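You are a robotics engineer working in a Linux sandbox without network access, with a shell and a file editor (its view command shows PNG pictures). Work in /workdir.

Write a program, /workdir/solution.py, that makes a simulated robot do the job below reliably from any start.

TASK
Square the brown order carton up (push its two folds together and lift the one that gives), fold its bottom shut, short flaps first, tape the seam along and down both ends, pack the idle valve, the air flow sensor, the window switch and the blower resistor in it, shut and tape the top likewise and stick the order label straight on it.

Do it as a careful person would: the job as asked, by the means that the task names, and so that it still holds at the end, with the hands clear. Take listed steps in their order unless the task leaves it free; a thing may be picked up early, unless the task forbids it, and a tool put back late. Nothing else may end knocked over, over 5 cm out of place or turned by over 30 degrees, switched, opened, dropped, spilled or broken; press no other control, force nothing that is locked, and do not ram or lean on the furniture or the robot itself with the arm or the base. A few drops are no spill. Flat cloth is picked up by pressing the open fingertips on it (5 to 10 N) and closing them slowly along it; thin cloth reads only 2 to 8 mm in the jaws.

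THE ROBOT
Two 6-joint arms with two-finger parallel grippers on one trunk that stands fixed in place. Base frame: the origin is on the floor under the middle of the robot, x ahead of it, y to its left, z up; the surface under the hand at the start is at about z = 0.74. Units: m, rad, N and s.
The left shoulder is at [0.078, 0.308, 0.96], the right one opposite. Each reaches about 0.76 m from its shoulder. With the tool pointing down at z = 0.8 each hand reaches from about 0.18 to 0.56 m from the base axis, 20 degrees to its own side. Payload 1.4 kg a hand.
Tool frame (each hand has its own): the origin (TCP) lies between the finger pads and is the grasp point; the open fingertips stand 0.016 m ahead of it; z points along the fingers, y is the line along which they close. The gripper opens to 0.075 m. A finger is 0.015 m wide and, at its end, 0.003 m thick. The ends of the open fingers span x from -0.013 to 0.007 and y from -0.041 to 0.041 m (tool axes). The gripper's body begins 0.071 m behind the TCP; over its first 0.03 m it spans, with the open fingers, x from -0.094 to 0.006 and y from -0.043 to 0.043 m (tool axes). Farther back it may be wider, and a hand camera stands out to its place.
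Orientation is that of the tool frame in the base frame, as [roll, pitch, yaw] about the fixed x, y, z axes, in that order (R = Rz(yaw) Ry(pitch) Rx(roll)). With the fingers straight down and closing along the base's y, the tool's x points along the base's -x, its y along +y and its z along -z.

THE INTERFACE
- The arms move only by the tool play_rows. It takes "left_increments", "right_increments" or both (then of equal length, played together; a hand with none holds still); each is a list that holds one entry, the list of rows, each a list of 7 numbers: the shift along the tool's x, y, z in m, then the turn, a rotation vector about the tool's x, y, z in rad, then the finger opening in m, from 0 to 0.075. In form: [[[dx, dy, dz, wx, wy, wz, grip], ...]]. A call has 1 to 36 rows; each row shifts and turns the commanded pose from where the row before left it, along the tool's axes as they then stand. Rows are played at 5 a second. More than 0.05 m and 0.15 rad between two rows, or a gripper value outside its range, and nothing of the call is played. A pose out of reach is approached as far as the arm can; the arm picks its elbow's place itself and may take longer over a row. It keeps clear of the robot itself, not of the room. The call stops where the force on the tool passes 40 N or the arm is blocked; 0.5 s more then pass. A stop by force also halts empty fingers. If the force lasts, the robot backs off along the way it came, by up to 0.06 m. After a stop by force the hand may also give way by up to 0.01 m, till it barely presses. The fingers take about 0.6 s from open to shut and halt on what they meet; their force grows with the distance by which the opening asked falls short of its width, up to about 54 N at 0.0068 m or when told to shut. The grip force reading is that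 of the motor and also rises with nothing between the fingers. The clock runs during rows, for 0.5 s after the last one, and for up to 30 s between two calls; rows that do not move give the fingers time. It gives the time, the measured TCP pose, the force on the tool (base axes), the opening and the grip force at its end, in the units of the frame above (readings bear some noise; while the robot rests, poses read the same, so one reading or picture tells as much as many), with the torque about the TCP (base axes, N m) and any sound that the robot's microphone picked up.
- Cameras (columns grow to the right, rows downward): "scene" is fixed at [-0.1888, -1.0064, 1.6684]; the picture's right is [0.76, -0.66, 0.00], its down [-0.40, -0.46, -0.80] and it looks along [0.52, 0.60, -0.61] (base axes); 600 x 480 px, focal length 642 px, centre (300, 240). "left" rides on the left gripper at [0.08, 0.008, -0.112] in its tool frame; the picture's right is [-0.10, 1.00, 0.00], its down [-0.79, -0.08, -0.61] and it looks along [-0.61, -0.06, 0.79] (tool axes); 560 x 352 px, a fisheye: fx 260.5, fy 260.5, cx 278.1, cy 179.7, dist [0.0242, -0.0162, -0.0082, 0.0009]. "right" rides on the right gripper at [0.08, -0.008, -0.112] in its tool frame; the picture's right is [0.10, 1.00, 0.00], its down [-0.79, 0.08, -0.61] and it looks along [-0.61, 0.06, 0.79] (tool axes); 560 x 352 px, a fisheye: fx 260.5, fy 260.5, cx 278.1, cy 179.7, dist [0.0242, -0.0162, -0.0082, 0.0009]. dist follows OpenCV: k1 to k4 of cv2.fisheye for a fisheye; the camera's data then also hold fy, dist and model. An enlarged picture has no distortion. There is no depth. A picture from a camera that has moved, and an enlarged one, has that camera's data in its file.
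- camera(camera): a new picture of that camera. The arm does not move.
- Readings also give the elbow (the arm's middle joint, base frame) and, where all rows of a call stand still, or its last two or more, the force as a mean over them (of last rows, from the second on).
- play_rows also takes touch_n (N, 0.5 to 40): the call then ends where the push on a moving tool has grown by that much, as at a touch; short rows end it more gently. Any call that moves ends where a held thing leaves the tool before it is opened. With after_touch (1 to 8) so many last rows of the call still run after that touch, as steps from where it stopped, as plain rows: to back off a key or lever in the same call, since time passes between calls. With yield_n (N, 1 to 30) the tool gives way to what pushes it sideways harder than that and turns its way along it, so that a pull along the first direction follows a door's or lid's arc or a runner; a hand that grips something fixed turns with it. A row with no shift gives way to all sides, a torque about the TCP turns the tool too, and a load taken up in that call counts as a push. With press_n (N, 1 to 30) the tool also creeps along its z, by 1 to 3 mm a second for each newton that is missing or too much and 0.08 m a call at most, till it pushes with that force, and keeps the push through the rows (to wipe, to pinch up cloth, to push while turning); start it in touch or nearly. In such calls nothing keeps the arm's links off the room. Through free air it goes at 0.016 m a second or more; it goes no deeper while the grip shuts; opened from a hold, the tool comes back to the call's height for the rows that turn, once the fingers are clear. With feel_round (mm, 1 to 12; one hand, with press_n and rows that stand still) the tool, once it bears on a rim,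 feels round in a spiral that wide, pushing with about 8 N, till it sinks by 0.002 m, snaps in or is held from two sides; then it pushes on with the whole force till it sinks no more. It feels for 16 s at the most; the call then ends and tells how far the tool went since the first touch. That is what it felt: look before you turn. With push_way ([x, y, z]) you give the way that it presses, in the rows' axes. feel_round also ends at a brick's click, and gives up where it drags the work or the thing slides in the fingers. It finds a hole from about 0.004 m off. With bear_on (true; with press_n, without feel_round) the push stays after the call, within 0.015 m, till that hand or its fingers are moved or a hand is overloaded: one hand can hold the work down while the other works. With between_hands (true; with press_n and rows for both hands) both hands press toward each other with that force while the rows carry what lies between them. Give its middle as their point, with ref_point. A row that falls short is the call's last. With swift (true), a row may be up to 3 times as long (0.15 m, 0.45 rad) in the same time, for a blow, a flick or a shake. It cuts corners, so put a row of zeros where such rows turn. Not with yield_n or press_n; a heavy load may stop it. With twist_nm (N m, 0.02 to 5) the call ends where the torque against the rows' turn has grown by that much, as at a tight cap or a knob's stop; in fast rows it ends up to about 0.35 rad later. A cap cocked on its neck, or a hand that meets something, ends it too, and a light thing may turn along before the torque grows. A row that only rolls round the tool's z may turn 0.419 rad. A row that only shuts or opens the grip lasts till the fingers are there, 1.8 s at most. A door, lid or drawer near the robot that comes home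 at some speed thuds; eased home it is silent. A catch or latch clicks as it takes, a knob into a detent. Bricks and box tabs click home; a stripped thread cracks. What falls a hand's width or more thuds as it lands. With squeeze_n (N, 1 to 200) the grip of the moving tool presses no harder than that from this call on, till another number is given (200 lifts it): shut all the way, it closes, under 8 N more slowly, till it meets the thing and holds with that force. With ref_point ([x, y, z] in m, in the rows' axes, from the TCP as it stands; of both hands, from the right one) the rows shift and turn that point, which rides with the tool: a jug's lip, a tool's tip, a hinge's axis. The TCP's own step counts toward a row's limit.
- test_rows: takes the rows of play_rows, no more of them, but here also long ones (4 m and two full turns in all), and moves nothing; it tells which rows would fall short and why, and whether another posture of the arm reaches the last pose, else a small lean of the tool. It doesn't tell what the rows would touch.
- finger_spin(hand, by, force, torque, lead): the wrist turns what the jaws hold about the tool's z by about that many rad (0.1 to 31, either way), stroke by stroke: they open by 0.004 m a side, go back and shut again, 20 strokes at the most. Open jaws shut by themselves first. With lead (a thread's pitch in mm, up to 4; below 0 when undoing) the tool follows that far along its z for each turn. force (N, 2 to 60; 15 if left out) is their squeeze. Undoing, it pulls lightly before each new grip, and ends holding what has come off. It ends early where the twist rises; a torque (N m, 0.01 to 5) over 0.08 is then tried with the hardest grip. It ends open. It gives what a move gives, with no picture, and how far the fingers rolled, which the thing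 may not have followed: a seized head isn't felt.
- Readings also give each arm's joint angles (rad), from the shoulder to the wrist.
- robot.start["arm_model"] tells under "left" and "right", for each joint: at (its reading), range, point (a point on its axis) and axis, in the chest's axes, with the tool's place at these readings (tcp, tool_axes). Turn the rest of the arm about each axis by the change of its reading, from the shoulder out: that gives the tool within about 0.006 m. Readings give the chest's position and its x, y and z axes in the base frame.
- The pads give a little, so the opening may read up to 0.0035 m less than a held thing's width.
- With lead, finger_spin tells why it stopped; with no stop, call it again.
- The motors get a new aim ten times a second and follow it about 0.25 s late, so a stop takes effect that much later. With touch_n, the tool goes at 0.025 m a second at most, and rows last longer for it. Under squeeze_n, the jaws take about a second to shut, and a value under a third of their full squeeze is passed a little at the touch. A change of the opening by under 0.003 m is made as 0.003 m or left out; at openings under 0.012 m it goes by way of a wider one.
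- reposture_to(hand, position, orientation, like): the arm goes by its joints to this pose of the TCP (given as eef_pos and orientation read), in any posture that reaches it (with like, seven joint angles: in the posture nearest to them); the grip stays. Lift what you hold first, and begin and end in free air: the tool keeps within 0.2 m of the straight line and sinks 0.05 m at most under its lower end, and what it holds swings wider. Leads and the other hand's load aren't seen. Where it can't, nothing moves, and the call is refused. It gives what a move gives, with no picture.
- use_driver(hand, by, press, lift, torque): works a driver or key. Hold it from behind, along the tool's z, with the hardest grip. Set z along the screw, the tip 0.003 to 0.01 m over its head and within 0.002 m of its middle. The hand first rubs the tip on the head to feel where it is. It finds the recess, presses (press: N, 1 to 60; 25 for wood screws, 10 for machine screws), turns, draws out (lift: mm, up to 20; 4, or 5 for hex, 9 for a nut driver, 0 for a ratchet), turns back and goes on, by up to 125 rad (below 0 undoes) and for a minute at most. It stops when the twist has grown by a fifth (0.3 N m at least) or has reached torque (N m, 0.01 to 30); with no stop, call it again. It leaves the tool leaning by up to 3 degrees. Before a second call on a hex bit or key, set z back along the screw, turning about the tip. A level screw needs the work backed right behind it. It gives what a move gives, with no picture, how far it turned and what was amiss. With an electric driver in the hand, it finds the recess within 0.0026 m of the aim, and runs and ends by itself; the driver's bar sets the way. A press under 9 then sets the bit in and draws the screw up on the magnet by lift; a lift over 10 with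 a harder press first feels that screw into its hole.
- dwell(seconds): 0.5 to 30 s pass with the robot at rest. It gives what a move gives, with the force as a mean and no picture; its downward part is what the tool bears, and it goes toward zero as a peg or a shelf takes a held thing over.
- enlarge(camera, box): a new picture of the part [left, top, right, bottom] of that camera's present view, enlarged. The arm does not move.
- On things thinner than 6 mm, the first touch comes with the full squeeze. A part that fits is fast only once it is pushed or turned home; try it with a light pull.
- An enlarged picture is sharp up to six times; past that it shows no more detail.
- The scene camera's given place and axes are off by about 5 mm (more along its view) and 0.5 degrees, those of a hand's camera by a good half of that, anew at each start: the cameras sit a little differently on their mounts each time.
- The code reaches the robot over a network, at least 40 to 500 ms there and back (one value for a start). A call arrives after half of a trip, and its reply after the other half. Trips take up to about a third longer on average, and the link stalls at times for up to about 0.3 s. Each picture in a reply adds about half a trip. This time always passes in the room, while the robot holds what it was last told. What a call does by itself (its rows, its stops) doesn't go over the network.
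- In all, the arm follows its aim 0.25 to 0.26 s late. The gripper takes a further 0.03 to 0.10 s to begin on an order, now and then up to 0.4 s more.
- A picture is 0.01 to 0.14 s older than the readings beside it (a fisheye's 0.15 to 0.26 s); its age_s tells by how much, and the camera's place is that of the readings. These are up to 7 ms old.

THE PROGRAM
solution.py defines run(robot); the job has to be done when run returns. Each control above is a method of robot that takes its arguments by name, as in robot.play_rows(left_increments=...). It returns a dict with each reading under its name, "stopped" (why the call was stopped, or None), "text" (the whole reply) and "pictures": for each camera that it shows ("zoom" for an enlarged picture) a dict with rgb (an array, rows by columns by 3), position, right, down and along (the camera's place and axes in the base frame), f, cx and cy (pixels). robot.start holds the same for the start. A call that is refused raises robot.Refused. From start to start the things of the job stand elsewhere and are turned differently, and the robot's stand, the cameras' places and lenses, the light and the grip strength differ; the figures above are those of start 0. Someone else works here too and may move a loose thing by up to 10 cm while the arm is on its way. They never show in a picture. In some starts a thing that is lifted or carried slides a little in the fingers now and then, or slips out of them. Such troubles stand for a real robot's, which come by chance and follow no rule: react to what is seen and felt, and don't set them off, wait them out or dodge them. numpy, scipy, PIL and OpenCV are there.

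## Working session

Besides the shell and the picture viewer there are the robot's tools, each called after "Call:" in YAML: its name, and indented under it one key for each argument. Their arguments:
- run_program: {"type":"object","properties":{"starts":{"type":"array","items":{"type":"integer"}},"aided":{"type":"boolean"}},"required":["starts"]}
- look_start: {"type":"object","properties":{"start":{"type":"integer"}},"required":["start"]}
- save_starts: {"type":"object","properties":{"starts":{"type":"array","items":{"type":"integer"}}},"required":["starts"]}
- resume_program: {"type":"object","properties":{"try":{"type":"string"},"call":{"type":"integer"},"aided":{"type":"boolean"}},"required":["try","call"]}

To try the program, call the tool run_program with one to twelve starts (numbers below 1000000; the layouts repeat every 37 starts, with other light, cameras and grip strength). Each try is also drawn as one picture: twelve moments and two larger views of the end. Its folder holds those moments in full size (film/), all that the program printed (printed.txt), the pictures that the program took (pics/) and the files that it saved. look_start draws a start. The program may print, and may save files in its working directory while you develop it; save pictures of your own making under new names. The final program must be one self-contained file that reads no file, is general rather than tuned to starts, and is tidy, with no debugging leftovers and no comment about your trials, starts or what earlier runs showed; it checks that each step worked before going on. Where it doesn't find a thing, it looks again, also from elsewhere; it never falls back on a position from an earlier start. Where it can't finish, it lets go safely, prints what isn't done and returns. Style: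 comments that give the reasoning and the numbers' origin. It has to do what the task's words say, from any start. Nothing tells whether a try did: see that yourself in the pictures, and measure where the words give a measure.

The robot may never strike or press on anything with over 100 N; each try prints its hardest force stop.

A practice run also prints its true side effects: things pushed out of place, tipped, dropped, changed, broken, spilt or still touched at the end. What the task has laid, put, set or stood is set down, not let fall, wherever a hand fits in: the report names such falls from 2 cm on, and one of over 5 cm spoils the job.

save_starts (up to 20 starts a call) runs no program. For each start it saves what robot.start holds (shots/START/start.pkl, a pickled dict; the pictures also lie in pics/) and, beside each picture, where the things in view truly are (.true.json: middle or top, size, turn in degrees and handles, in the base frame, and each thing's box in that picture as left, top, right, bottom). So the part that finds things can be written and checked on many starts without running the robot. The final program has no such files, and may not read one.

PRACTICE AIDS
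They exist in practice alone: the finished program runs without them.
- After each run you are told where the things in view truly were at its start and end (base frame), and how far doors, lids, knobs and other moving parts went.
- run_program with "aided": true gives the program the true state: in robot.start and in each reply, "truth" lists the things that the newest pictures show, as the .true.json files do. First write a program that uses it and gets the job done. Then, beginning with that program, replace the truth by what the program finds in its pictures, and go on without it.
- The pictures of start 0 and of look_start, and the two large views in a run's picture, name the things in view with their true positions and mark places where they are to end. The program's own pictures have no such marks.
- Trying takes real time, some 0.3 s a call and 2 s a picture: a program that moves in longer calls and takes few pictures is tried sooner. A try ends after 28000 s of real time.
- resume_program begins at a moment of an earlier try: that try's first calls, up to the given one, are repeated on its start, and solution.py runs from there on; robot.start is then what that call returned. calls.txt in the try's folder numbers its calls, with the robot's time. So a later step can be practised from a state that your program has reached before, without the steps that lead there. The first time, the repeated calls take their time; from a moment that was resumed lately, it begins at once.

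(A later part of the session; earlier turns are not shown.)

```bash
cd /workdir && cp -r dev tmp/dev_ctx20 && wc -l dev/m_*.py && cat dev/m_job.py && cat dev/m_tape.py
```

```text
   205 dev/m_arm.py
    72 dev/m_body.py
   172 dev/m_carry.py
    63 dev/m_carton.py
   201 dev/m_erect.py
   119 dev/m_eyes.py
   231 dev/m_find.py
   140 dev/m_fold.py
    37 dev/m_job.py
   181 dev/m_kin.py
   160 dev/m_label.py
   179 dev/m_pack.py
   233 dev/m_plan.py
   140 dev/m_shove.py
   337 dev/m_tape.py
    45 dev/m_things.py
   139 dev/m_view.py
  2654 total

# ------------------------------------------------------------------ the job

class Job(Labelling):

    def steps(self):
        return [("finding the things", self.find_all), ("making room", self.clear_gun), ("squaring the carton up", self.square_up),
                ("standing it up", self.stand_up), ("folding the bottom", self.fold_flaps), ("taping the bottom", self.tape_seam), ("turning it over", self.turn_upright),
                ("packing the parts", self.pack), ("folding the top", self.fold_flaps), ("taping the top", self.tape_seam),
                ("putting the tape gun back", self.return_gun), ("laying the label on", self.stick_label),
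                ("pressing the label down", self.smooth_label)]

    def persist(self, step):
        """After a mishap: let go, look at the carton, and go on with the step from how things then stand."""
        for _ in range(6):
            try:
                return step()
            except Missed as trouble:
                print('MISSED', trouble)
                self.let_go()
                if self.gun is not None and "gun" not in self.solids:
                    self.look_for_gun()
                if self.carton:
                    self.find_carton()
        step()


def run(robot):
    job = Job(robot)
    steps = job.steps()
    try:
        while steps:
            job.persist(steps[0][1])
            del steps[0]
    except Exception as trouble:              # whatever has gone wrong, the hands still have to let go
        print("Stopped: %s. Not done: %s." % (trouble, ", ".join(name for name, _ in steps)))
    job.let_go()

# ------------------------------------------------------------------ taping

ROLLING = 7.0                                 # N; the tape takes from about 4 N on
RIPS = 14                                     # one for each 0.025 of tape that takes: two on each end and ten along the seam


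def gun_grip(slant, rolled=False, along=-0.052):
    """The tool in the gun's frame: on the handle, slant degrees to it, and if rolled with the camera towards the nose."""
    return pose((along, HANDLE_Y, -0.003), frame_zy(rot(Y, slant) @ X, -Y if rolled else Y))


def gun_at(along, height, lean):
    """The gun in the carton's frame, its roller over the seam, its handle leaning towards the near end."""
    R = frame_zx(-Y, rot(Y, -lean) @ -Z)
    return held_at((along, 0, height), R, ROLLER)


# Where the roller goes, as place along the seam, height over it and the handle's lean: up the far end,
# along the seam and down the near end. There the handle has to lean over, or the roll would meet the carton.
OFF_WALL, OFF_TOP = LONG / 2 + CARD + ROLLER_RADIUS, CARD / 2 + ROLLER_RADIUS
UP = [(OFF_WALL, -0.037, 0), (OFF_WALL, -0.01, 5)]
ALONG = [(0.112, OFF_TOP, 15), (0.04, OFF_TOP, 20), (-0.02, OFF_TOP, 24), (-0.07, OFF_TOP, 32), (-0.109, OFF_TOP, 40)]
DOWN = [(-OFF_WALL, -0.014, 52), (-OFF_WALL, -0.034, 52)]
OUTERMOST = [(0.165, -0.037, 0), (0.138, 0.025, 12), (-0.15, 0.022, 52), (-0.137, -0.06, 52), (-0.142, -0.06, 27), (-0.17, -0.04, 32)]
CUT = (42, 36, 31, 27, 23)                    # as the handle is raised, the blade meets the tape at about 36 degrees
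TAPING_GRIP = gun_grip(75, True)
PLAIN_GRIPS = np.array([gun_grip(slant, False, along) for along in (-0.052, -0.085, -0.12) for slant in (75, 90, 60, 45, 32)])


def gun_load(grip):
    return np.c_[at(inv(grip), GUN_BALLS[:, :3]), GUN_BALLS[:, 3]]


class Taping(Carrying):

    gun_slips = 0                             # how often it has not come up in the jaws

    def taping_costs(self, frames):
        """How hard the taping is with the carton in each frame. The left arm has to pass the gun on the
        seam's left, so the seam points about at its shoulder, and the right arm must not come round the far end."""
        frames = frames @ standing(0, -0.006, -3, 0)              # as the long flaps are pressed shut, it slides by about this
        left, right = (np.linalg.inv(frames) @ (*FOOT[side], 1) for side in SIDES)
        costs = over(length(left[:, :2]) - 0.62, 0.06) + over(-left[:, 1], 0.06) + over(right[:, 0] + 0.1, 0.04)
        poses = frames[costs < 30, None] @ [gun_at(*station) @ TAPING_GRIP for station in UP + ALONG[::4] + DOWN + OUTERMOST]
        costs[costs < 30] += self.strain(RIGHT, poses, self.boxes("carton", "gun"), opening=0.022, alone=True, load=gun_load(TAPING_GRIP)[2:])[1].max(1)
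        return np.minimum(costs, 30) + over(0.07 - self.room_round(frames, hull(self.carton.height)), 0.035)

    def working_costs(self, frames):
        """The same, if the carton drifts as it does while its flaps are folded: by some 0.02 and 6 degrees."""
        return np.mean([self.taping_costs(frames @ standing(0, y, yaw, 0)) for y, yaw in product((-0.015, 0.015), (-4, 8))], 0)

    def workplace(self):
        """Where the carton stands best, and the cost there."""
        places = self.places(range(-80, 1, 5))[0]
        places = places[np.argsort(self.taping_costs(places))[:300]]
        costs = self.working_costs(places) + 2 * remoteness(places, self.carton.frame)
        note(self, RIGHT, [places[costs.argmin()] @ gun_at(*UP[0]) @ TAPING_GRIP], [costs.min()])
        return places[costs.argmin()], costs.min()

    def to_workplace(self, costs_of):
        for attempt in range(9):
            now = costs_of(self.carton.frame[None])[0] if self.carton.frame[2, 2] > 0.5 else np.inf
            print('  work cost %.1f' % now)
            if now < 1.2:
                return
            goal, best = self.workplace()
            if now < 1.2 * best + 0.8 + 0.3 * attempt or np.less(apart(self.carton.frame, goal), (0.008 + 0.001 * attempt, 0.06)).all():
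                return
            self.move_towards(goal)
        raise Failed("the carton cannot be brought within reach")

    def fold_flaps(self):
        """Once one long flap is down, it holds both short ones."""
        for attempt in range(6):
            if self.carton.folded[RIGHT] >= 45:
                if self.fold_long_flap(LEFT):
                    return
                continue
            self.to_workplace(self.working_costs)
            for edge in ENDS:
                self.stroke_flap(edge)
                self.find_carton(**{edge: 60 if self.carton.folded[edge] == 0 else 80})
            self.squeeze_crease(FAR, 160, 4 + 5 * attempt)
            self.find_carton(far=90)
            self.to_workplace(self.working_costs)
            save(self, 'short%d' % self.packed)
            if self.fold_long_flap(RIGHT):
                self.carton.folded[NEAR] = 85
        raise Failed("the long flaps do not fold")

    def look_for_gun(self):
        self.solids["gun"], views = gun_boxes(self.gun), []
        points = np.vstack(corners_of(self.solids["gun"]))
        self.make_room(RIGHT)
        for again in range(5):
            views.append(self.look_at(RIGHT, points, 0.3 + 0.05 * again, again))
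            with suppress(Failed):
                if again:
                    return self.find_gun(views[-2:])
        raise Failed("the tape gun is not in sight")

    def grip_costs(self, places, grips):
        """For the gun lying in each place, how hard each grip is. The later ones lie farther from its balance and slip sooner."""
        poses = (places[:, None] @ grips).reshape(-1, 4, 4)
        costs = [self.strain(RIGHT, pose(z * Z) @ poses, self.boxes("gun"), touching=6, opening=0.06, alone=True)[1] for z in (0, 0.05)]
        return np.maximum(*costs).reshape(len(places), -1) + (0.07 + 0.15 * self.gun_slips ** 2) * np.arange(len(grips))

    def shift_gun(self, place):
        costs = self.grip_costs(np.array([self.gun, place]), PLAIN_GRIPS).max(0)
        note(self, RIGHT, [self.gun @ PLAIN_GRIPS[costs.argmin()]], [costs.min()])
        self.take_gun(PLAIN_GRIPS[costs.argmin()])
        self.lay_gun(place)
        self.look_for_gun()

    def shifting_costs(self, places):
        """How hard it is to lay the gun in each place, with a grip that also suits it where it lies."""
        taking = self.grip_costs(self.gun[None], PLAIN_GRIPS)[0]
        best = np.argsort(taking)[:3]
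        return np.maximum(self.grip_costs(places, PLAIN_GRIPS[best]), taking[best]).min(1)

    def lay_gun_ready(self):
        """For taping the hand has to hold the gun the other way round, which the wrist seldom allows where it lies.
        So it is first laid down turned, well clear of the carton. If its handle is out of reach, it is dragged nearer."""
        for _ in range(3):
            if self.shifting_costs(self.gun[None])[0] > 3.5:
                self.gun = self.draw_in(self.gun, self.solids["gun"], GUN_TOP, 14, lambda places: self.grip_costs(places, PLAIN_GRIPS).min(1))
                self.look_for_gun()
        places = all_standing(np.arange(0.27, 0.6, 0.03), np.arange(-0.78, -0.35, 0.03), range(0, 101, 10), self.gun[2, 3])
        corners = at_each(places, np.vstack(corners_of(gun_boxes(pose()))))
        room = {name: np.min([box.distance(corners).min(1) for box in boxes], 0) for name, boxes in self.solids.items() if boxes and name != "gun"}
        costs = (self.grip_costs(places, TAPING_GRIP[None])[:, 0] + self.shifting_costs(places) + 2 * remoteness(places, self.gun)
                 + over(0.02 - within(self.outline, corners).min(1), 0.03) + over(0.17 - room["carton"], 0.06)
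                 + over(0.05 - np.min([*room.values()], 0), 0.02))
        note(self, RIGHT, [places[costs.argmin()] @ TAPING_GRIP], [costs.min()])
        self.shift_gun(places[costs.argmin()])

    def clear_gun(self):
        """It is picked up early if it cramps the hand that lifts the fold."""
        if self.plan_opening(self.flat)[3] > 1.3 and min(box.distance(at(self.flat, FOLDS[1])) for box in gun_boxes(self.gun)) < 0.12:
            self.look_for_gun()
            self.lay_gun_ready()

    def return_gun(self):
        """It is laid as near to its old place as the arm reaches, and dragged the rest of the way."""
        inward = unit((FOOT[RIGHT] - self.gun_home[:3, 3]) * (1, 1, 0))
        places = pose(np.arange(0, 0.12, 0.015)[:, None] * inward) @ self.gun_home
        self.look_for_gun()
        for attempt in range(5):
            distance, turn = apart(self.gun, self.gun_home)
            if distance < 0.02 + 0.005 * attempt and turn < 0.15 + 0.07 * attempt:
                return
            k = (self.shifting_costs(places) + 40 * remoteness(places, self.gun_home)).argmin()
            if k > 1 and distance < 0.015 * k + 0.02 and turn < 0.2:
                self.drag({RIGHT: np.linspace(at(self.gun, GUN_TOP), at(self.gun_home, GUN_TOP), 3)}, 14, self.boxes("gun"))
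                self.gun = self.gun_home
                self.look_for_gun()
            else:
                self.shift_gun(places[k])
        print("The tape gun is not quite back in its place.")

    def take_gun(self, grip):
        arm, T = self.arm[RIGHT], self.gun @ grip
        self.go(RIGHT, pose(0.05 * Z) @ T, 0.06)
        handle = Patch(self.look(RIGHT), "red", T[:3, 3], 0.15).under([at(self.gun, GUN_SHAPE[1])])
        print('  handle %.2f' % agreement(handle), np.abs(handle).sum())
        if agreement(handle) < -0.1:
            raise Missed("the tape gun has been moved")
        self.line({RIGHT: T}, pace=0.012)
        self.settle(RIGHT)
        self.grasp(RIGHT, (0.018, 0.026), 200)
        self.gun_hold, into_tool = grip, inv(grip)
        arm.weight, arm.weight_at, arm.push_at = GUN_WEIGHT, at(into_tool, GUN_BALANCE), at(into_tool, ROLLER)
        arm.load = gun_load(grip)
        del self.solids["gun"]
        self.gun_slips += 1
        self.line({RIGHT: pose(0.03 * Z) @ T}, pace=0.012, rest=2)
        gun_error(self)
        if abs(arm.gap - arm.held) > 0.002:
            raise Missed("the tape gun has turned in the jaws")
        self.gun_slips -= 1

    def lay_gun(self, place):
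        grip = inv(self.gun) @ self.arm[RIGHT].taken_at
        self.make_room(RIGHT)
        self.set_down(RIGHT, [pose(z * Z) @ place @ grip for z in (0.045, 0)])
        self.expect_gun(place)
        with suppress(Missed):                # far out the hand cannot rise as high
            self.line({RIGHT: pose(0.065 * Z) @ place @ grip})

    def rolling(self, station):
        return self.carton.frame @ gun_at(*station) @ self.gun_hold

    def find_gun_in_hand(self):
        """It may have slid between the jaws. The hand's camera shows the dark groove round the roll's hub."""
        self.wait(0.5)
        view = View(RIGHT, self.call("camera", camera=RIGHT)["pictures"][RIGHT])
        view.frame = TAPING_GRIP @ self.eye[RIGHT][0]
        dark = cv2.GaussianBlur(cv2.morphologyEx(view.light, cv2.MORPH_BLACKHAT, np.ones((9, 9))), (0, 0), 1.5)
        slips = grid(range(-15, 25), np.arange(-1.5, 2, 0.5), range(-22, 16)) / 1000
        darkness = view.sample(dark, GROOVE + slips[:, None]).mean(1)
        print('  in hand %.2f' % darkness.max(), slips[darkness.argmax()] * 1000)
        DRY or cv2.imwrite('hand%04d.png' % NCALL[0], view.rgb[..., ::-1])
        if darkness.max() < 0.5:              # it is about 0.85 on the groove
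            raise Missed("the tape gun has slid in the jaws")
        slip = slips[darkness.argmax()]
        slip[2] += 0.45 * (slip[2] + 0.006)   # sideways it turns rather than slides, and the roller lies farther out than the groove
        self.gun_hold = pose(-slip) @ TAPING_GRIP
        self.arm[RIGHT].push_at = at(inv(self.gun_hold), ROLLER)

    def holding_pose(self, options, opening, lift, stations, *also):
        boxes = self.boxes("carton") + self.carton.boxes(**SHUT)
        taken = swept(RIGHT, [self.carton.frame @ gun_at(*station) @ TAPING_GRIP for station in stations], gun_load(TAPING_GRIP))
        return self.beside(LEFT, options, lift, boxes, opening, np.vstack([taken, *also]))

    def hold_flaps(self):
        """The long flaps spring back to 45 degrees. The right hand lays its fingers across both edges and presses
        straight down, so that the carton stays put. Then the left takes over, with a finger on each flap."""
        along, skew, lean, turned = grid((-0.075, -0.06, -0.045), range(-20, 21, 10), range(-30, 61, 5), (1, -1)).T
        (ahead, aside), lean, opening = arm_plane(np.radians(skew)), np.radians(lean)[:, None], 0.055
        R = frame_zy(np.sin(lean) * ahead - np.cos(lean) * Z, turned[:, None] * aside)
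        options, above = self.carton.frame @ held_at(along[:, None] * X + CARD / 2 * Z, R), pose((FLAP + 0.005) * Z)
        short = pose(0.018 * self.carton.frame[:3, 1])
        T = self.holding_pose(options, opening, FLAP, UP + ALONG[:2])
        across = short @ self.plan_stroke(RIGHT, LEFT, [79], True, 0.04, [inv(short) @ T])[0][0]
        T = self.holding_pose(options, opening, FLAP, UP + ALONG[:2], swept(RIGHT, [across, above @ across]))
        note(self, RIGHT, [across], [0])
        self.go_both({LEFT: above @ T, RIGHT: above @ across})
        self.settle(*SIDES, within=0.003)
        self.line({RIGHT: pose(0.045 * Z) @ across}, pace=0.012)
        self.line({RIGHT: across}, pace=0.004, push={RIGHT: -12 * Z})
        trace(self, RIGHT, 'across')
        self.line({LEFT: pose(0.03 * Z) @ T}, pace=0.015, grip={LEFT: opening})
        self.line({LEFT: T}, pace=0.004, push={LEFT: -18 * Z})
        trace(self, LEFT, 'hold')
        self.line({RIGHT: pose(0.05 * Z) @ across}, pace=0.008, push={RIGHT: 0 * Z})
        trace(self, LEFT, 'alone')
        if self.arm[LEFT].lag[2] > 0.018:
            raise Missed("the long flaps do not shut")
        self.find_carton(**SHUT)

    def hold_beside(self):
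        """The shut left hand on the left flap, near its wall."""
        spots = at(self.carton.frame, grid((-0.09, -0.055, -0.02), (0.055, 0.068), [CARD / 2]))
        options = np.concatenate([held_at(spot, attitudes(LEFT, spot, range(10, 61, 5), range(-60, 46, 15), range(-90, 91, 30))) for spot in spots])
        T = self.holding_pose(options, 0, 0.025, ALONG[1:] + DOWN + OUTERMOST[2:])
        self.line({LEFT: pose(0.03 * Z) @ self.arm[LEFT].aim}, pace=0.006, push={LEFT: 0 * Z})
        self.go(LEFT, pose(0.025 * Z) @ T, 0)
        self.line({LEFT: T}, pace=0.006)
        self.stay([LEFT], 5, push={LEFT: -16 * Z})

    def roller(self):
        """Where it is, in the carton's frame."""
        return at(inv(self.carton.frame) @ self.arm[RIGHT].tool, self.arm[RIGHT].push_at)

    def press_roller(self, station, push):
        self.line({RIGHT: self.rolling(station)}, pace=0.005)
        self.stay([RIGHT], 4, push={RIGHT: self.carton.frame[:3, :3] @ push})
        gun_error(self, 1)

    def roll(self, *stations):
        """The drag bends the wrist aside, by about 0.006 for each newton. So the hand pushes back towards the seam."""
        for station in stations:
            back = np.clip(-self.roller()[1] / 0.006, -2, 2) * self.carton.frame[:3, 1]
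            self.line({RIGHT: self.rolling(station)}, pace=0.005, push={RIGHT: self.arm[RIGHT].push + back})
            gun_error(self, 1)

    def swing(self, *stations):
        """Round a corner through the air, for the roller would jump off the edge."""
        self.line({RIGHT: self.rolling(stations[0])}, pace=0.003, push={RIGHT: 0 * Z})
        self.line({RIGHT: [*map(self.rolling, stations[1:])]}, pace=0.008)

    def check_strip(self, rips):
        if self.heard.count("rip") < rips or "snap" in self.heard:
            self.line({RIGHT: pose(0.06 * Z) @ self.arm[RIGHT].aim}, pace=0.005, push={RIGHT: 0 * Z})
            raise Missed("the tape has not taken")

    def lay_strip(self):
        """The tape rips off its roll as it takes, and snaps when it is cut. Tells whether one whole strip was heard."""
        self.go(RIGHT, self.rolling(OUTERMOST[0]))
        self.find_gun_in_hand()
        self.line({RIGHT: self.rolling(OUTERMOST[0])})
        self.settle(RIGHT)
        self.heard = ""
        self.press_roller(UP[0], -6 * X)
        self.roll(UP[1])
        # The touch tells where the ends are; the joints give unseen by 0.005 under this push.
        self.carton.frame = self.carton.frame @ pose(np.clip(self.roller()[0] - OFF_WALL + 0.006, -0.015, 0.025) * X)
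        self.swing((0.14, 0, 8), (0.138, 0.025, 12), (0.112, 0.028, 15))
        self.press_roller(ALONG[0], -ROLLING * Z)
        self.roll(ALONG[1])
        self.check_strip(3)
        self.hold_beside()
        self.roll(*ALONG[2:])
        self.check_strip(9)
        self.swing((-0.12, 0.025, 42), (-0.145, 0.022, 52), (-0.15, -0.014, 52))
        wanted = max(self.heard.count("rip") + 2, RIPS)
        self.press_roller(DOWN[0], 6 * X)
        self.roll(DOWN[1])
        depth = DOWN[-1][1]
        for _ in range(7):
            if self.heard.count("rip") < wanted and "snap" not in self.heard:
                depth -= 0.006
                self.line({RIGHT: self.rolling((-OFF_WALL, depth, 52))}, rest=1)
        gun_error(self)
        for k, lean in enumerate(CUT):
            self.line({RIGHT: self.rolling((-OFF_WALL - 0.0015 * k, depth - 0.003 * (k + 1), lean))}, pace=0.006, rest=1)
            gun_error(self)
            if self.heard.endswith("snap"):
                break
        self.swing((-0.155, depth - 0.01, 32), (-0.17, -0.04, 32))
        self.line({LEFT: pose(0.04 * Z) @ self.arm[LEFT].aim}, pace=0.006, push={LEFT: 0 * Z})
        return max(strip.count("rip") for strip in self.heard.split("snap")) >= RIPS

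    def tape_seam(self):
        """The tape only takes within half its width of the seam. After two failures the gun is also aimed a little aside."""
        for aside in (0, 0, 0.007, -0.007) * 3:
            self.to_workplace(self.taping_costs)
            self.look_for_gun()
            if self.grip_costs(self.gun[None], TAPING_GRIP[None])[0, 0] > 1.5:
                self.lay_gun_ready()
            whole = False; save(self, 'ready%d' % self.packed)
            try:
                self.hold_flaps()
                self.carton.frame = self.carton.frame @ pose(aside * Y)
                self.take_gun(TAPING_GRIP)
                whole = self.lay_strip()
                self.lay_gun(self.gun)
            except Missed as trouble:
                print('MISSED', trouble)
                self.let_go()
                self.look_for_gun()
            sprung = Carton(self.carton.frame, self.carton.height, self.carton.shear, {**SHUT, LEFT: 45, RIGHT: 45})
            if self.find_carton([sprung], **SHUT) > 0.3 and self.carton.folded == SHUT and whole:
                self.taped = True
                return
        raise Failed("the tape does not take")
```

```bash
cd /workdir && cat dev/m_fold.py && cat dev/m_carry.py
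```

```text
# ------------------------------------------------------------------ folding the flaps
# A crease resists with 0.25 to 0.5 N m, far more than the light carton's friction on
# the table can answer. So no flap is pushed from the side: it is pressed from above.

BITE = 0.025                                  # how far the fingers reach over a flap's edge


def astride(holds, carton, edge, angle, lean, reach, finger=0.0):
    """Tool poses with the jaws across a flap. holds: place along the crease, tilt along it and which way round.
    The point that lies finger metres outward of the jaws' middle comes onto the flap, reach from the crease."""
    spot, tilt, turned = holds.T
    tilt = np.radians(tilt)[:, None]
    R = carton.flap(edge, lean)[:3, :3] @ frame_zy(np.sin(tilt) * Y - np.cos(tilt) * Z, turned[:, None] * X)
    point = at(carton.flap(edge, angle), spot[:, None] * Y + reach * Z)
    return held_at(point + finger * carton.flap(edge, lean)[:3, 0], R)


class Folding(Erecting):

    def plan_stroke(self, side, edge, angles, across, aside=0.0, others_way=()):
        """The fingers' underside stays within 25 degrees of level, so that friction holds both on the flap's edge
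        and on the table. The hand comes from outside the carton, or from across it."""
        carton = self.carton
        inward, along, _, middle = carton.crease(edge)[:3].T
        backward = inward if across else -inward                  # from the fingertips to the wrist
        R = attitudes(side, middle, range(15, 86, 5), range(-70, 71, 10), range(-100, 101, 10))
        R = R[-R[:, :, 2] @ backward > 0.8 * np.abs(R[:, :, 2] @ along)]
        ridges = RIDGE_WAY @ np.swapaxes(R, 1, 2)
        slopes = np.degrees(np.arctan2(ridges[..., 2], ridges @ backward))
        slope, lowest = slopes.min(1), (np.arange(len(R)), slopes.argmin(1))
        tips, ridges = (RIDGE_START @ np.swapaxes(R, 1, 2))[lowest], ridges[lowest]
        bearing = tips + BITE * ridges / length(cross(ridges, along))[:, None]
        steps, liking = [], []
        for angle in angles:
            point, under = at(carton.flap(edge, angle), FLAP * Z), bearing
            if not across:
                off = slope - np.interp(angle, (0, 30, 70, 90, 120), (0, 8, 10, 14, 40))
            elif angle < 80:
                off = slope - 8
            else:
                point, under = at(carton.flap(edge, angle), (FLAP - BITE) * Z), tips
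                off = np.minimum(slope - 20, 0)
            fit = np.abs(off) < 9
            if not fit.any():
                return None, np.inf
            spots = np.repeat(np.linspace(-1, 1, 3) * (0.02 if edge in ENDS else 0.035), fit.sum())
            steps.append(pose(point + (aside + spots[:, None]) * along - np.tile(under[fit], (3, 1)), np.tile(R[fit], (3, 1, 1))))
            liking.append(10 * np.abs(spots) + np.tile(off[fit] / 12, 3) ** 2)
        for k, T in enumerate(others_way):
            liking[k] += crowding(side, inverse(side, steps[k])[0], 0, swept(other(side), [T]))
        boxes = self.boxes("carton") + (carton.boxes(left=180, right=90) if edge == LEFT else carton.boxes(**{edge: 180}))
        way, worst = self.choose(side, steps, [boxes] * len(steps), liking, opening=0, alone=True)
        return way, worst + 0.3 * across

    def hold_near_flap(self, way):
        """The left hand keeps it level from beyond the carton's end, clear of the right flap and of the hand that folds that."""
        spots = at(self.carton.flap(NEAR, 98), grid([0], (0.02, 0.03, 0.04), (0.045, 0.06)))
        options = np.concatenate([poking(spot, attitudes(LEFT, spot, range(20, 66, 5), rolls=range(-45, 46, 15)), Z) for spot in spots])
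        boxes = self.boxes("carton") + [box for angle in (0, 30, 60, 90) for box in self.carton.boxes(near=180, right=angle)]
        T = self.beside(LEFT, options, 0.06, boxes, 0, swept(RIGHT, way))
        self.go_both({LEFT: pose(0.06 * Z) @ T, RIGHT: pose(0.03 * Z) @ way[0]})
        self.line({LEFT: T}, pace=0.01, push={LEFT: -4 * Z})
        trace(self, LEFT, 'hold')

    def stroke(self, side, edge, angles, way):
        """Lay the shut fingers flat on a flap's edge and stroke it over. Gives how many steps the flap followed."""
        inward = self.carton.crease(edge)[:3, 0]
        for k, (angle, T) in enumerate(zip(angles, way)):
            # The weight that tips a short flap over, measured; a long crease takes more by its length.
            push = np.interp(angle, (0, 15, 50), (0.5, 1.2, 0)) * inward - np.interp(angle, (0, 15, 30, 70, 110), (3.5, 6.5, 7.5, 5, 3)) * Z
            if edge in SIDES:
                push *= LONG / SHORT * np.interp(angle, (45, 90), (1, 2.3 if edge == LEFT else 1))
            self.line({side: T}, pace=0.008, push={side: push})
            trace(self, side, angle)
            if edge in SIDES and self.arm[side].lag[2] > 0.016:       # it is wedged on a short flap
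                self.stay([side], 10, push={side: push - 10 * Z})
                trace(self, side, 'harder')
            if self.arm[side].lag[2] > 0.025:
                return k
        return len(way)

    def lift_off(self, side, way):
        """Back along a stroke as far as the flap springs after the fingers, and up."""
        self.line({side: way[::-1] + [pose(0.05 * Z) @ way[0]]}, pace=0.015, push={side: 0 * Z})

    def stroke_flap(self, edge):
        """Tells whether it gave. The right hand folds both long flaps, the left one from across the right one."""
        angles = (min(self.carton.folded[edge], 12), 15, 30, 50, 70, 88) + (106, 120) * (edge in ENDS)
        hands = product(SIDES, (False, True)) if edge in ENDS else [(RIGHT, edge == LEFT)]
        plans = [(*self.plan_stroke(side, edge, angles, across), side) for side, across in hands]
        way, _, side = min(plans, key=lambda plan: plan[1])
        note(self, side, way, [plan[1] for plan in plans])
        if edge == RIGHT:
            self.hold_near_flap(way)
        else:
            self.make_room(side)
            self.go(side, pose(0.03 * Z) @ way[0], 0)
        done = self.stroke(side, edge, angles, way)
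        self.lift_off(side, way[min(done, 3):done + 1])
        if edge == RIGHT:
            self.line({LEFT: pose(0.06 * Z) @ self.arm[LEFT].aim}, pace=0.015, push={LEFT: 0 * Z})
        return done == len(way)

    def fold_long_flap(self, edge):
        """Tells whether it has gone over; it then springs back to about 45 degrees, and else to about 12."""
        gave = self.stroke_flap(edge)
        self.carton.folded[edge] = 12
        self.find_carton([self.carton.moved()] * int(gave), **{edge: 45 if gave else 12})
        return self.carton.folded[edge] == 45

    def plan_squeeze(self, side, edge, stations):
        carton = self.carton
        holds = grid(np.linspace(-0.05, 0.05, 11), range(-40, 41, 5), (1, -1))
        boxes, leans = self.boxes("carton") + carton.boxes(**{edge: 180}), np.arange(-40, 41, 5)
        poses = np.array([[astride(holds, carton, edge, angle, lean, reach, -opening / 2) for lean in leans]
                          for angle, reach, opening in stations])
        costs = np.array([self.strain(side, T, boxes, opening=station[2], alone=True)[1] + leans[:, None] ** 2 / 900
                          for T, station in zip(poses, stations)])
        total = costs.min(1).sum(0) + 10 * np.abs(holds[:, 0]) + (holds[:, 1] / 30) ** 2
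        best = total.argmin()
        return [T[cost[:, best].argmin(), best] for T, cost in zip(poses, costs)], total.min()

    def squeeze_crease(self, edge, until, seconds):
        """A short flap springs back by 50 to 75 degrees and would jam the long ones.
        Press it down with one finger and shut the jaws on it and its wall, so that it stays level."""
        gap = 0.009 + 0.035 * np.tan(np.radians(180 - until))
        first = min(self.carton.folded[edge], 80)
        stations = [(32, 0.088, OPEN), (first, 0.05, OPEN), (90, 0.05, OPEN), (120, 0.056, OPEN), (until + 6, 0.033, gap)]
        plans = [(*self.plan_squeeze(side, edge, stations), side) for side in SIDES]
        way, _, side = min(plans, key=lambda plan: plan[1])
        note(self, side, way, [plan[1] for plan in plans])
        self.make_room(side)
        self.go(side, way[0], OPEN)
        self.line({side: way[1:4]}, pace=0.008, push={side: -3.5 * Z})
        self.line({side: way[4]}, pace=0.002, grip={side: (OPEN, gap)}, squeeze_n=12)
        self.wait(seconds)
        trace(self, side, until)
        self.line({side: way[3]}, pace=0.004, grip={side: (gap, OPEN)})
        self.line({side: way[2::-1]}, pace=0.012, push={side: 0 * Z})

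# ------------------------------------------------------------------ carrying and turning the carton

class Carrying(Folding):

    def places(self, yaws):
        """Frames in which the carton would stand on the table, and the room round each."""
        frames = all_standing(np.arange(0.3, 0.63, 0.02), np.arange(-0.5, 0.2, 0.025), yaws, self.table + self.carton.height)
        room = self.room_round(frames, hull(self.carton.height))
        return frames[room > 0.02], room[room > 0.02]

    def carried(self, place):
        """The carton's frames on its way to a place, in sixths, its lowest corner 0.03 over the table."""
        middle, points = pose(-WALL / 2 * Z), hull(self.carton.height).corners()
        frames = [between(self.carton.frame @ middle, place @ middle, t) @ inv(middle) for t in np.linspace(0, 1, 7)]
        return np.array([pose((self.table + 0.03 - at(frame, points)[:, 2].min()) * Z) @ frame for frame in frames] + [place])

    def pinches(self):
        """The best holds on the middle of a long flap, where a lift does not shear the carton. Of a lying carton
        it is the upper one; the jaws may meet it up to 45 degrees too steep, for they tip the carton up anyway.
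        The flap then stays bent by a quarter of that, so each hold is given with it bent and with it straight."""
        carton, found = self.carton, []
        lying = carton.frame[2, 2] < 0.5
        holds = grid((-0.025, 0, 0.025), range(-70, 71, 10), (1, -1))
        for side, edge, sixths in product(SIDES, SIDES, range(4 if lying else 1)):
            if carton.crease(edge)[2, 3] > self.table + 0.05:
                meets = astride(holds, carton, edge, 0, -15 * sixths, FLAP - BITE)
                grips = np.stack([astride(holds, carton, edge, bend, bend, FLAP - BITE) for bend in (-4 * sixths, 0)], 1)
                boxes = self.boxes("carton") + carton.boxes(**{edge: 180})
                costs = np.maximum(*(self.strain(side, pose(back * carton.frame[:3, 2]) @ meets, boxes, opening=0.045, alone=True)[1]
                                     for back in (0, 0.04)))
                costs += 10 * np.abs(holds[:, 0]) + (holds[:, 1] / 100) ** 2 + 0.1 * sixths ** 2
                found += [(costs[k], side, sixths, meets[k], inv(carton.frame) @ grips[k]) for k in np.argsort(costs)[:20]]
        if not found:
            raise Failed("no flap of the carton can be taken")
        return [pinch for pinch in found if pinch[0] < min(pinch[0] for pinch in found) + 2]

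    def plan_carry(self, goal):
        """The hold and the way that bring the carton nearest to the goal."""
        carton, yaw = self.carton, heading(self.carton.frame[:3, 0])
        goal = goal @ pose(R=rot(Z, 180 * (goal[:3, 0] @ carton.frame[:3, 0] < 0)))
        places = np.concatenate([[goal], self.places(yaw + np.arange(-60, 61, 20))[0]])
        shortfall, plans = remoteness(places, goal), []
        shortfall = 8 * shortfall + (shortfall > 0.005)
        for cost, side, sixths, meet, (grip, straight) in self.pinches():
            room = inverse(side, pose(0.05 * Z) @ places @ grip)[1]
            for k in np.argsort(shortfall + over(0.2 - room, 0.12)).take([0, 1, 5, 25, 125], mode="clip"):
                frames = self.carried(places[k])[sixths:]
                worst = self.strain(side, frames @ grip, self.boxes("carton"), opening=0, alone=True)[1].max()
                cramped = over(0.025 - self.room_round(frames[1:], hull(carton.height), 1).min(), 0.015)
                plans.append((cost + worst + cramped + shortfall[k], side, meet, grip, straight, frames))
        return min(plans, key=lambda plan: plan[0])

    def carry_towards(self, goal):
        """Take the carton by a long flap, stand it up if it lies, and carry it as near to the goal as one hold allows."""
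        carton = self.carton
        cost, side, meet, grip, straight, frames = self.plan_carry(goal)
        arm, askew = self.arm[side], apart(meet, carton.frame @ straight)[1]
        note(self, side, [meet, frames[-1] @ grip], [cost, 1000 + np.degrees(askew), 1000 + remoteness(frames[-1], goal)])
        self.make_room(side)
        self.go(side, pose(0.04 * carton.frame[:3, 2]) @ meet, 0.045)
        self.settle(side, within=0.003)
        self.line({side: meet}, pace=0.012)
        # Jaws that meet the flap askew bend it up as they shut, so they rise meanwhile.
        gap = 2 * CARD + BITE * np.tan(askew)
        self.set_grip(side, gap, 2, squeeze_n=30)
        self.line({side: pose((FLAP - BITE) * np.sin(askew) * Z) @ meet}, pace=0.005, grip={side: (gap, 0)})
        self.grasp(side, (CARD / 4, 3 * CARD), 30)
        trace(self, side, 'pinch %.4f' % arm.gap)
        arm.weight = CARTON_WEIGHT
        try:
            self.line({side: list(frames[:-1] @ grip)}, pace=0.018)
            trace(self, side, 'over %.4f' % arm.gap)
            self.line({side: [frames[-1] @ grip, frames[-1] @ straight]}, pace=0.008)
        finally:
            carton.frame = arm.tool @ inv(grip)
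        arm.empty()
        self.set_grip(side, 0.04)
        self.line({side: pose(0.045 * Z) @ arm.aim})
        self.expect(Carton(frames[-1] @ pose(R=rot(Z, 180 * (frames[-1][:3, 0] @ goal[:3, 0] < 0))), carton.height, carton.shear, carton.folded))
        self.face(side, self.carton.corners(), 0.38)              # from right above a flap its outline tells little

    def move_towards(self, goal):
        """It is shoved if it is too heavy to hang by a flap, or has no standing one within reach."""
        if self.packed or self.carton.folded[RIGHT] or self.carton.frame[2, 2] > 0.5 and self.pinches()[0][0] > 15:
            return self.shove_carton(goal)
        try:
            self.carry_towards(goal)
            self.find_carton(shear=5)
        except Missed:
            self.find_fallen(2)

    def find_fallen(self, count):
        """It lies on one of that many sides."""
        self.carton, *rivals = self.carton.resting(self.table)[:count]
        self.expect(self.carton)
        self.let_go()
        self.find_carton(rivals, shear=5)

    def plan_turn(self, frame, pivot, goal):
        """Where the fingertips go on the short walls, the moves that they make together, and the cost."""
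        start, end, axis = at(frame, pivot), at(goal, pivot), frame[:3, 0]
        reach = np.hypot(SHORT / 2 + CARD + abs(pivot[1]), self.carton.height + pivot[2])
        moves = [pose(), pose((*end[:2], self.table + reach + 0.015) - start), pose(end - start)]
        tips, costs = {}, []
        for side in SIDES:
            outward = axis * np.sign(axis[1] * FOOT[side][1])
            spot = start + (LONG / 2 + CARD) * outward
            R = attitudes(side, spot, range(-30, 81, 10), range(-70, 71, 10))
            R = R[rise(R, outward) > 8]
            # The carton swings round, so the hand keeps behind the whole plane of its wall.
            balls = hand_balls(0)[6:]
            R = R[(((balls[:, :3] - TIP) @ np.swapaxes(R, 1, 2)) @ outward - balls[:, 3]).min(1) > 0.008]
            off, liking = pose(0.025 * outward), over(25 - rise(R, outward), 25) + slippery(R, outward)
            tips[side], cost = self.easiest(side, poking(spot, R, outward), moves + [off, moves[-1] @ off], self.boxes("carton"),
                                            liking, opening=0, alone=True)
            costs.append(cost)
        return tips, moves, max(costs)

    def quarter_turn(self, pivot, goal):
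        """Two fingertips take the carton by its short walls, off its balance, and lift: it swings round under them."""
        carton, axis = self.carton, self.carton.frame[:3, 0]
        tips, moves, cost = self.plan_turn(carton.frame, pivot, goal)
        outward = {side: axis * np.sign(axis[1] * FOOT[side][1]) for side in SIDES}
        note(self, RIGHT, [tips[RIGHT]], [cost])
        self.go_both({side: pose(0.025 * outward[side]) @ tips[side] for side in SIDES})
        self.settle(*SIDES)
        self.line(tips, pace=0.005)
        self.stay(SIDES, 4, push={side: -10 * outward[side] for side in SIDES})       # the joints' give takes 3 N of it
        for arm in self.arm.values():
            arm.weight, arm.weight_at = CARTON_WEIGHT / 2, TIP
        self.line({side: moves[1] @ tips[side] for side in SIDES}, pace=0.006, rest=5)
        trace(self, LEFT, 'up'); trace(self, RIGHT, 'up'); TRACE and box_true(self)
        # Fingertips that have lost the carton spring together by 0.04 and more; then they keep above it.
        end = moves[1 if length(self.arm[LEFT].tip - self.arm[RIGHT].tip) < LONG - 0.015 else 2]
        self.line({side: end @ tips[side] for side in SIDES}, pace=0.006)
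        for arm in self.arm.values():
            arm.weight = 0
        self.stay(SIDES, 6, push=dict.fromkeys(SIDES, 0 * Z))
        self.line({side: pose(0.025 * outward[side]) @ end @ tips[side] for side in SIDES}, pace=0.012)
        self.expect(Carton(goal, carton.height, carton.shear, carton.folded))

    def onto_side(self, frame):
        """The pivot, level with the balance of the carton, that lays it on a long wall in its place, and how it then lies."""
        height = self.carton.height
        return (0, -0.06, -0.064), frame @ pose((0, height / 2, SHORT / 2 + CARD - height), rot(X, -90))

    def turning_cost(self, frame):
        room = self.room_round(frame[None], hull(self.carton.height))[0]
        return self.plan_turn(frame, *self.onto_side(frame))[2] + over(0.06 - room, 0.04) + over(frame[0, 3] - FARTHEST, 0.06)

    def turn_upright(self):
        """The taped bottom makes the carton stiff enough to be held between two fingertips. First it is shoved
        round until its ends face the two hands."""
        for attempt in range(12):
            before, frame, height = self.carton, self.carton.frame, self.carton.height
            if frame[2, 2] < -0.5:
                return self.expect(Carton(frame @ pose(-WALL * Z, rot(X, 180)), WALL + CARD / 2))
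            if frame[2, 2] > 0.5:
                places, room = self.places(range(-95, -69, 5))
                places = places[np.argsort(over(0.08 - room, 0.04) + over(places[:, 0, 3] - FARTHEST, 0.04) + 8 * remoteness(places, frame))[:60:5]]
                goal = self.better_place(frame, places, self.turning_cost, 0.2 * 1.5 ** attempt)
                if goal is not None:
                    self.shove_carton(goal)
                    continue
                save(self, 'shoved')
                self.quarter_turn(*self.onto_side(frame))
            else:
                way = np.sign(frame[2, 1])
                self.quarter_turn((0, 0, 0.012 - WALL), frame @ pose((0, -way * (SHORT + CARD) / 2, -height / 2), rot(X, 90 * way)))
            self.find_carton([before] + [carton for carton in self.carton.resting(self.table)[1:] if carton.frame[2, 2] < -0.5])
        raise Failed("the carton cannot be turned over")
```

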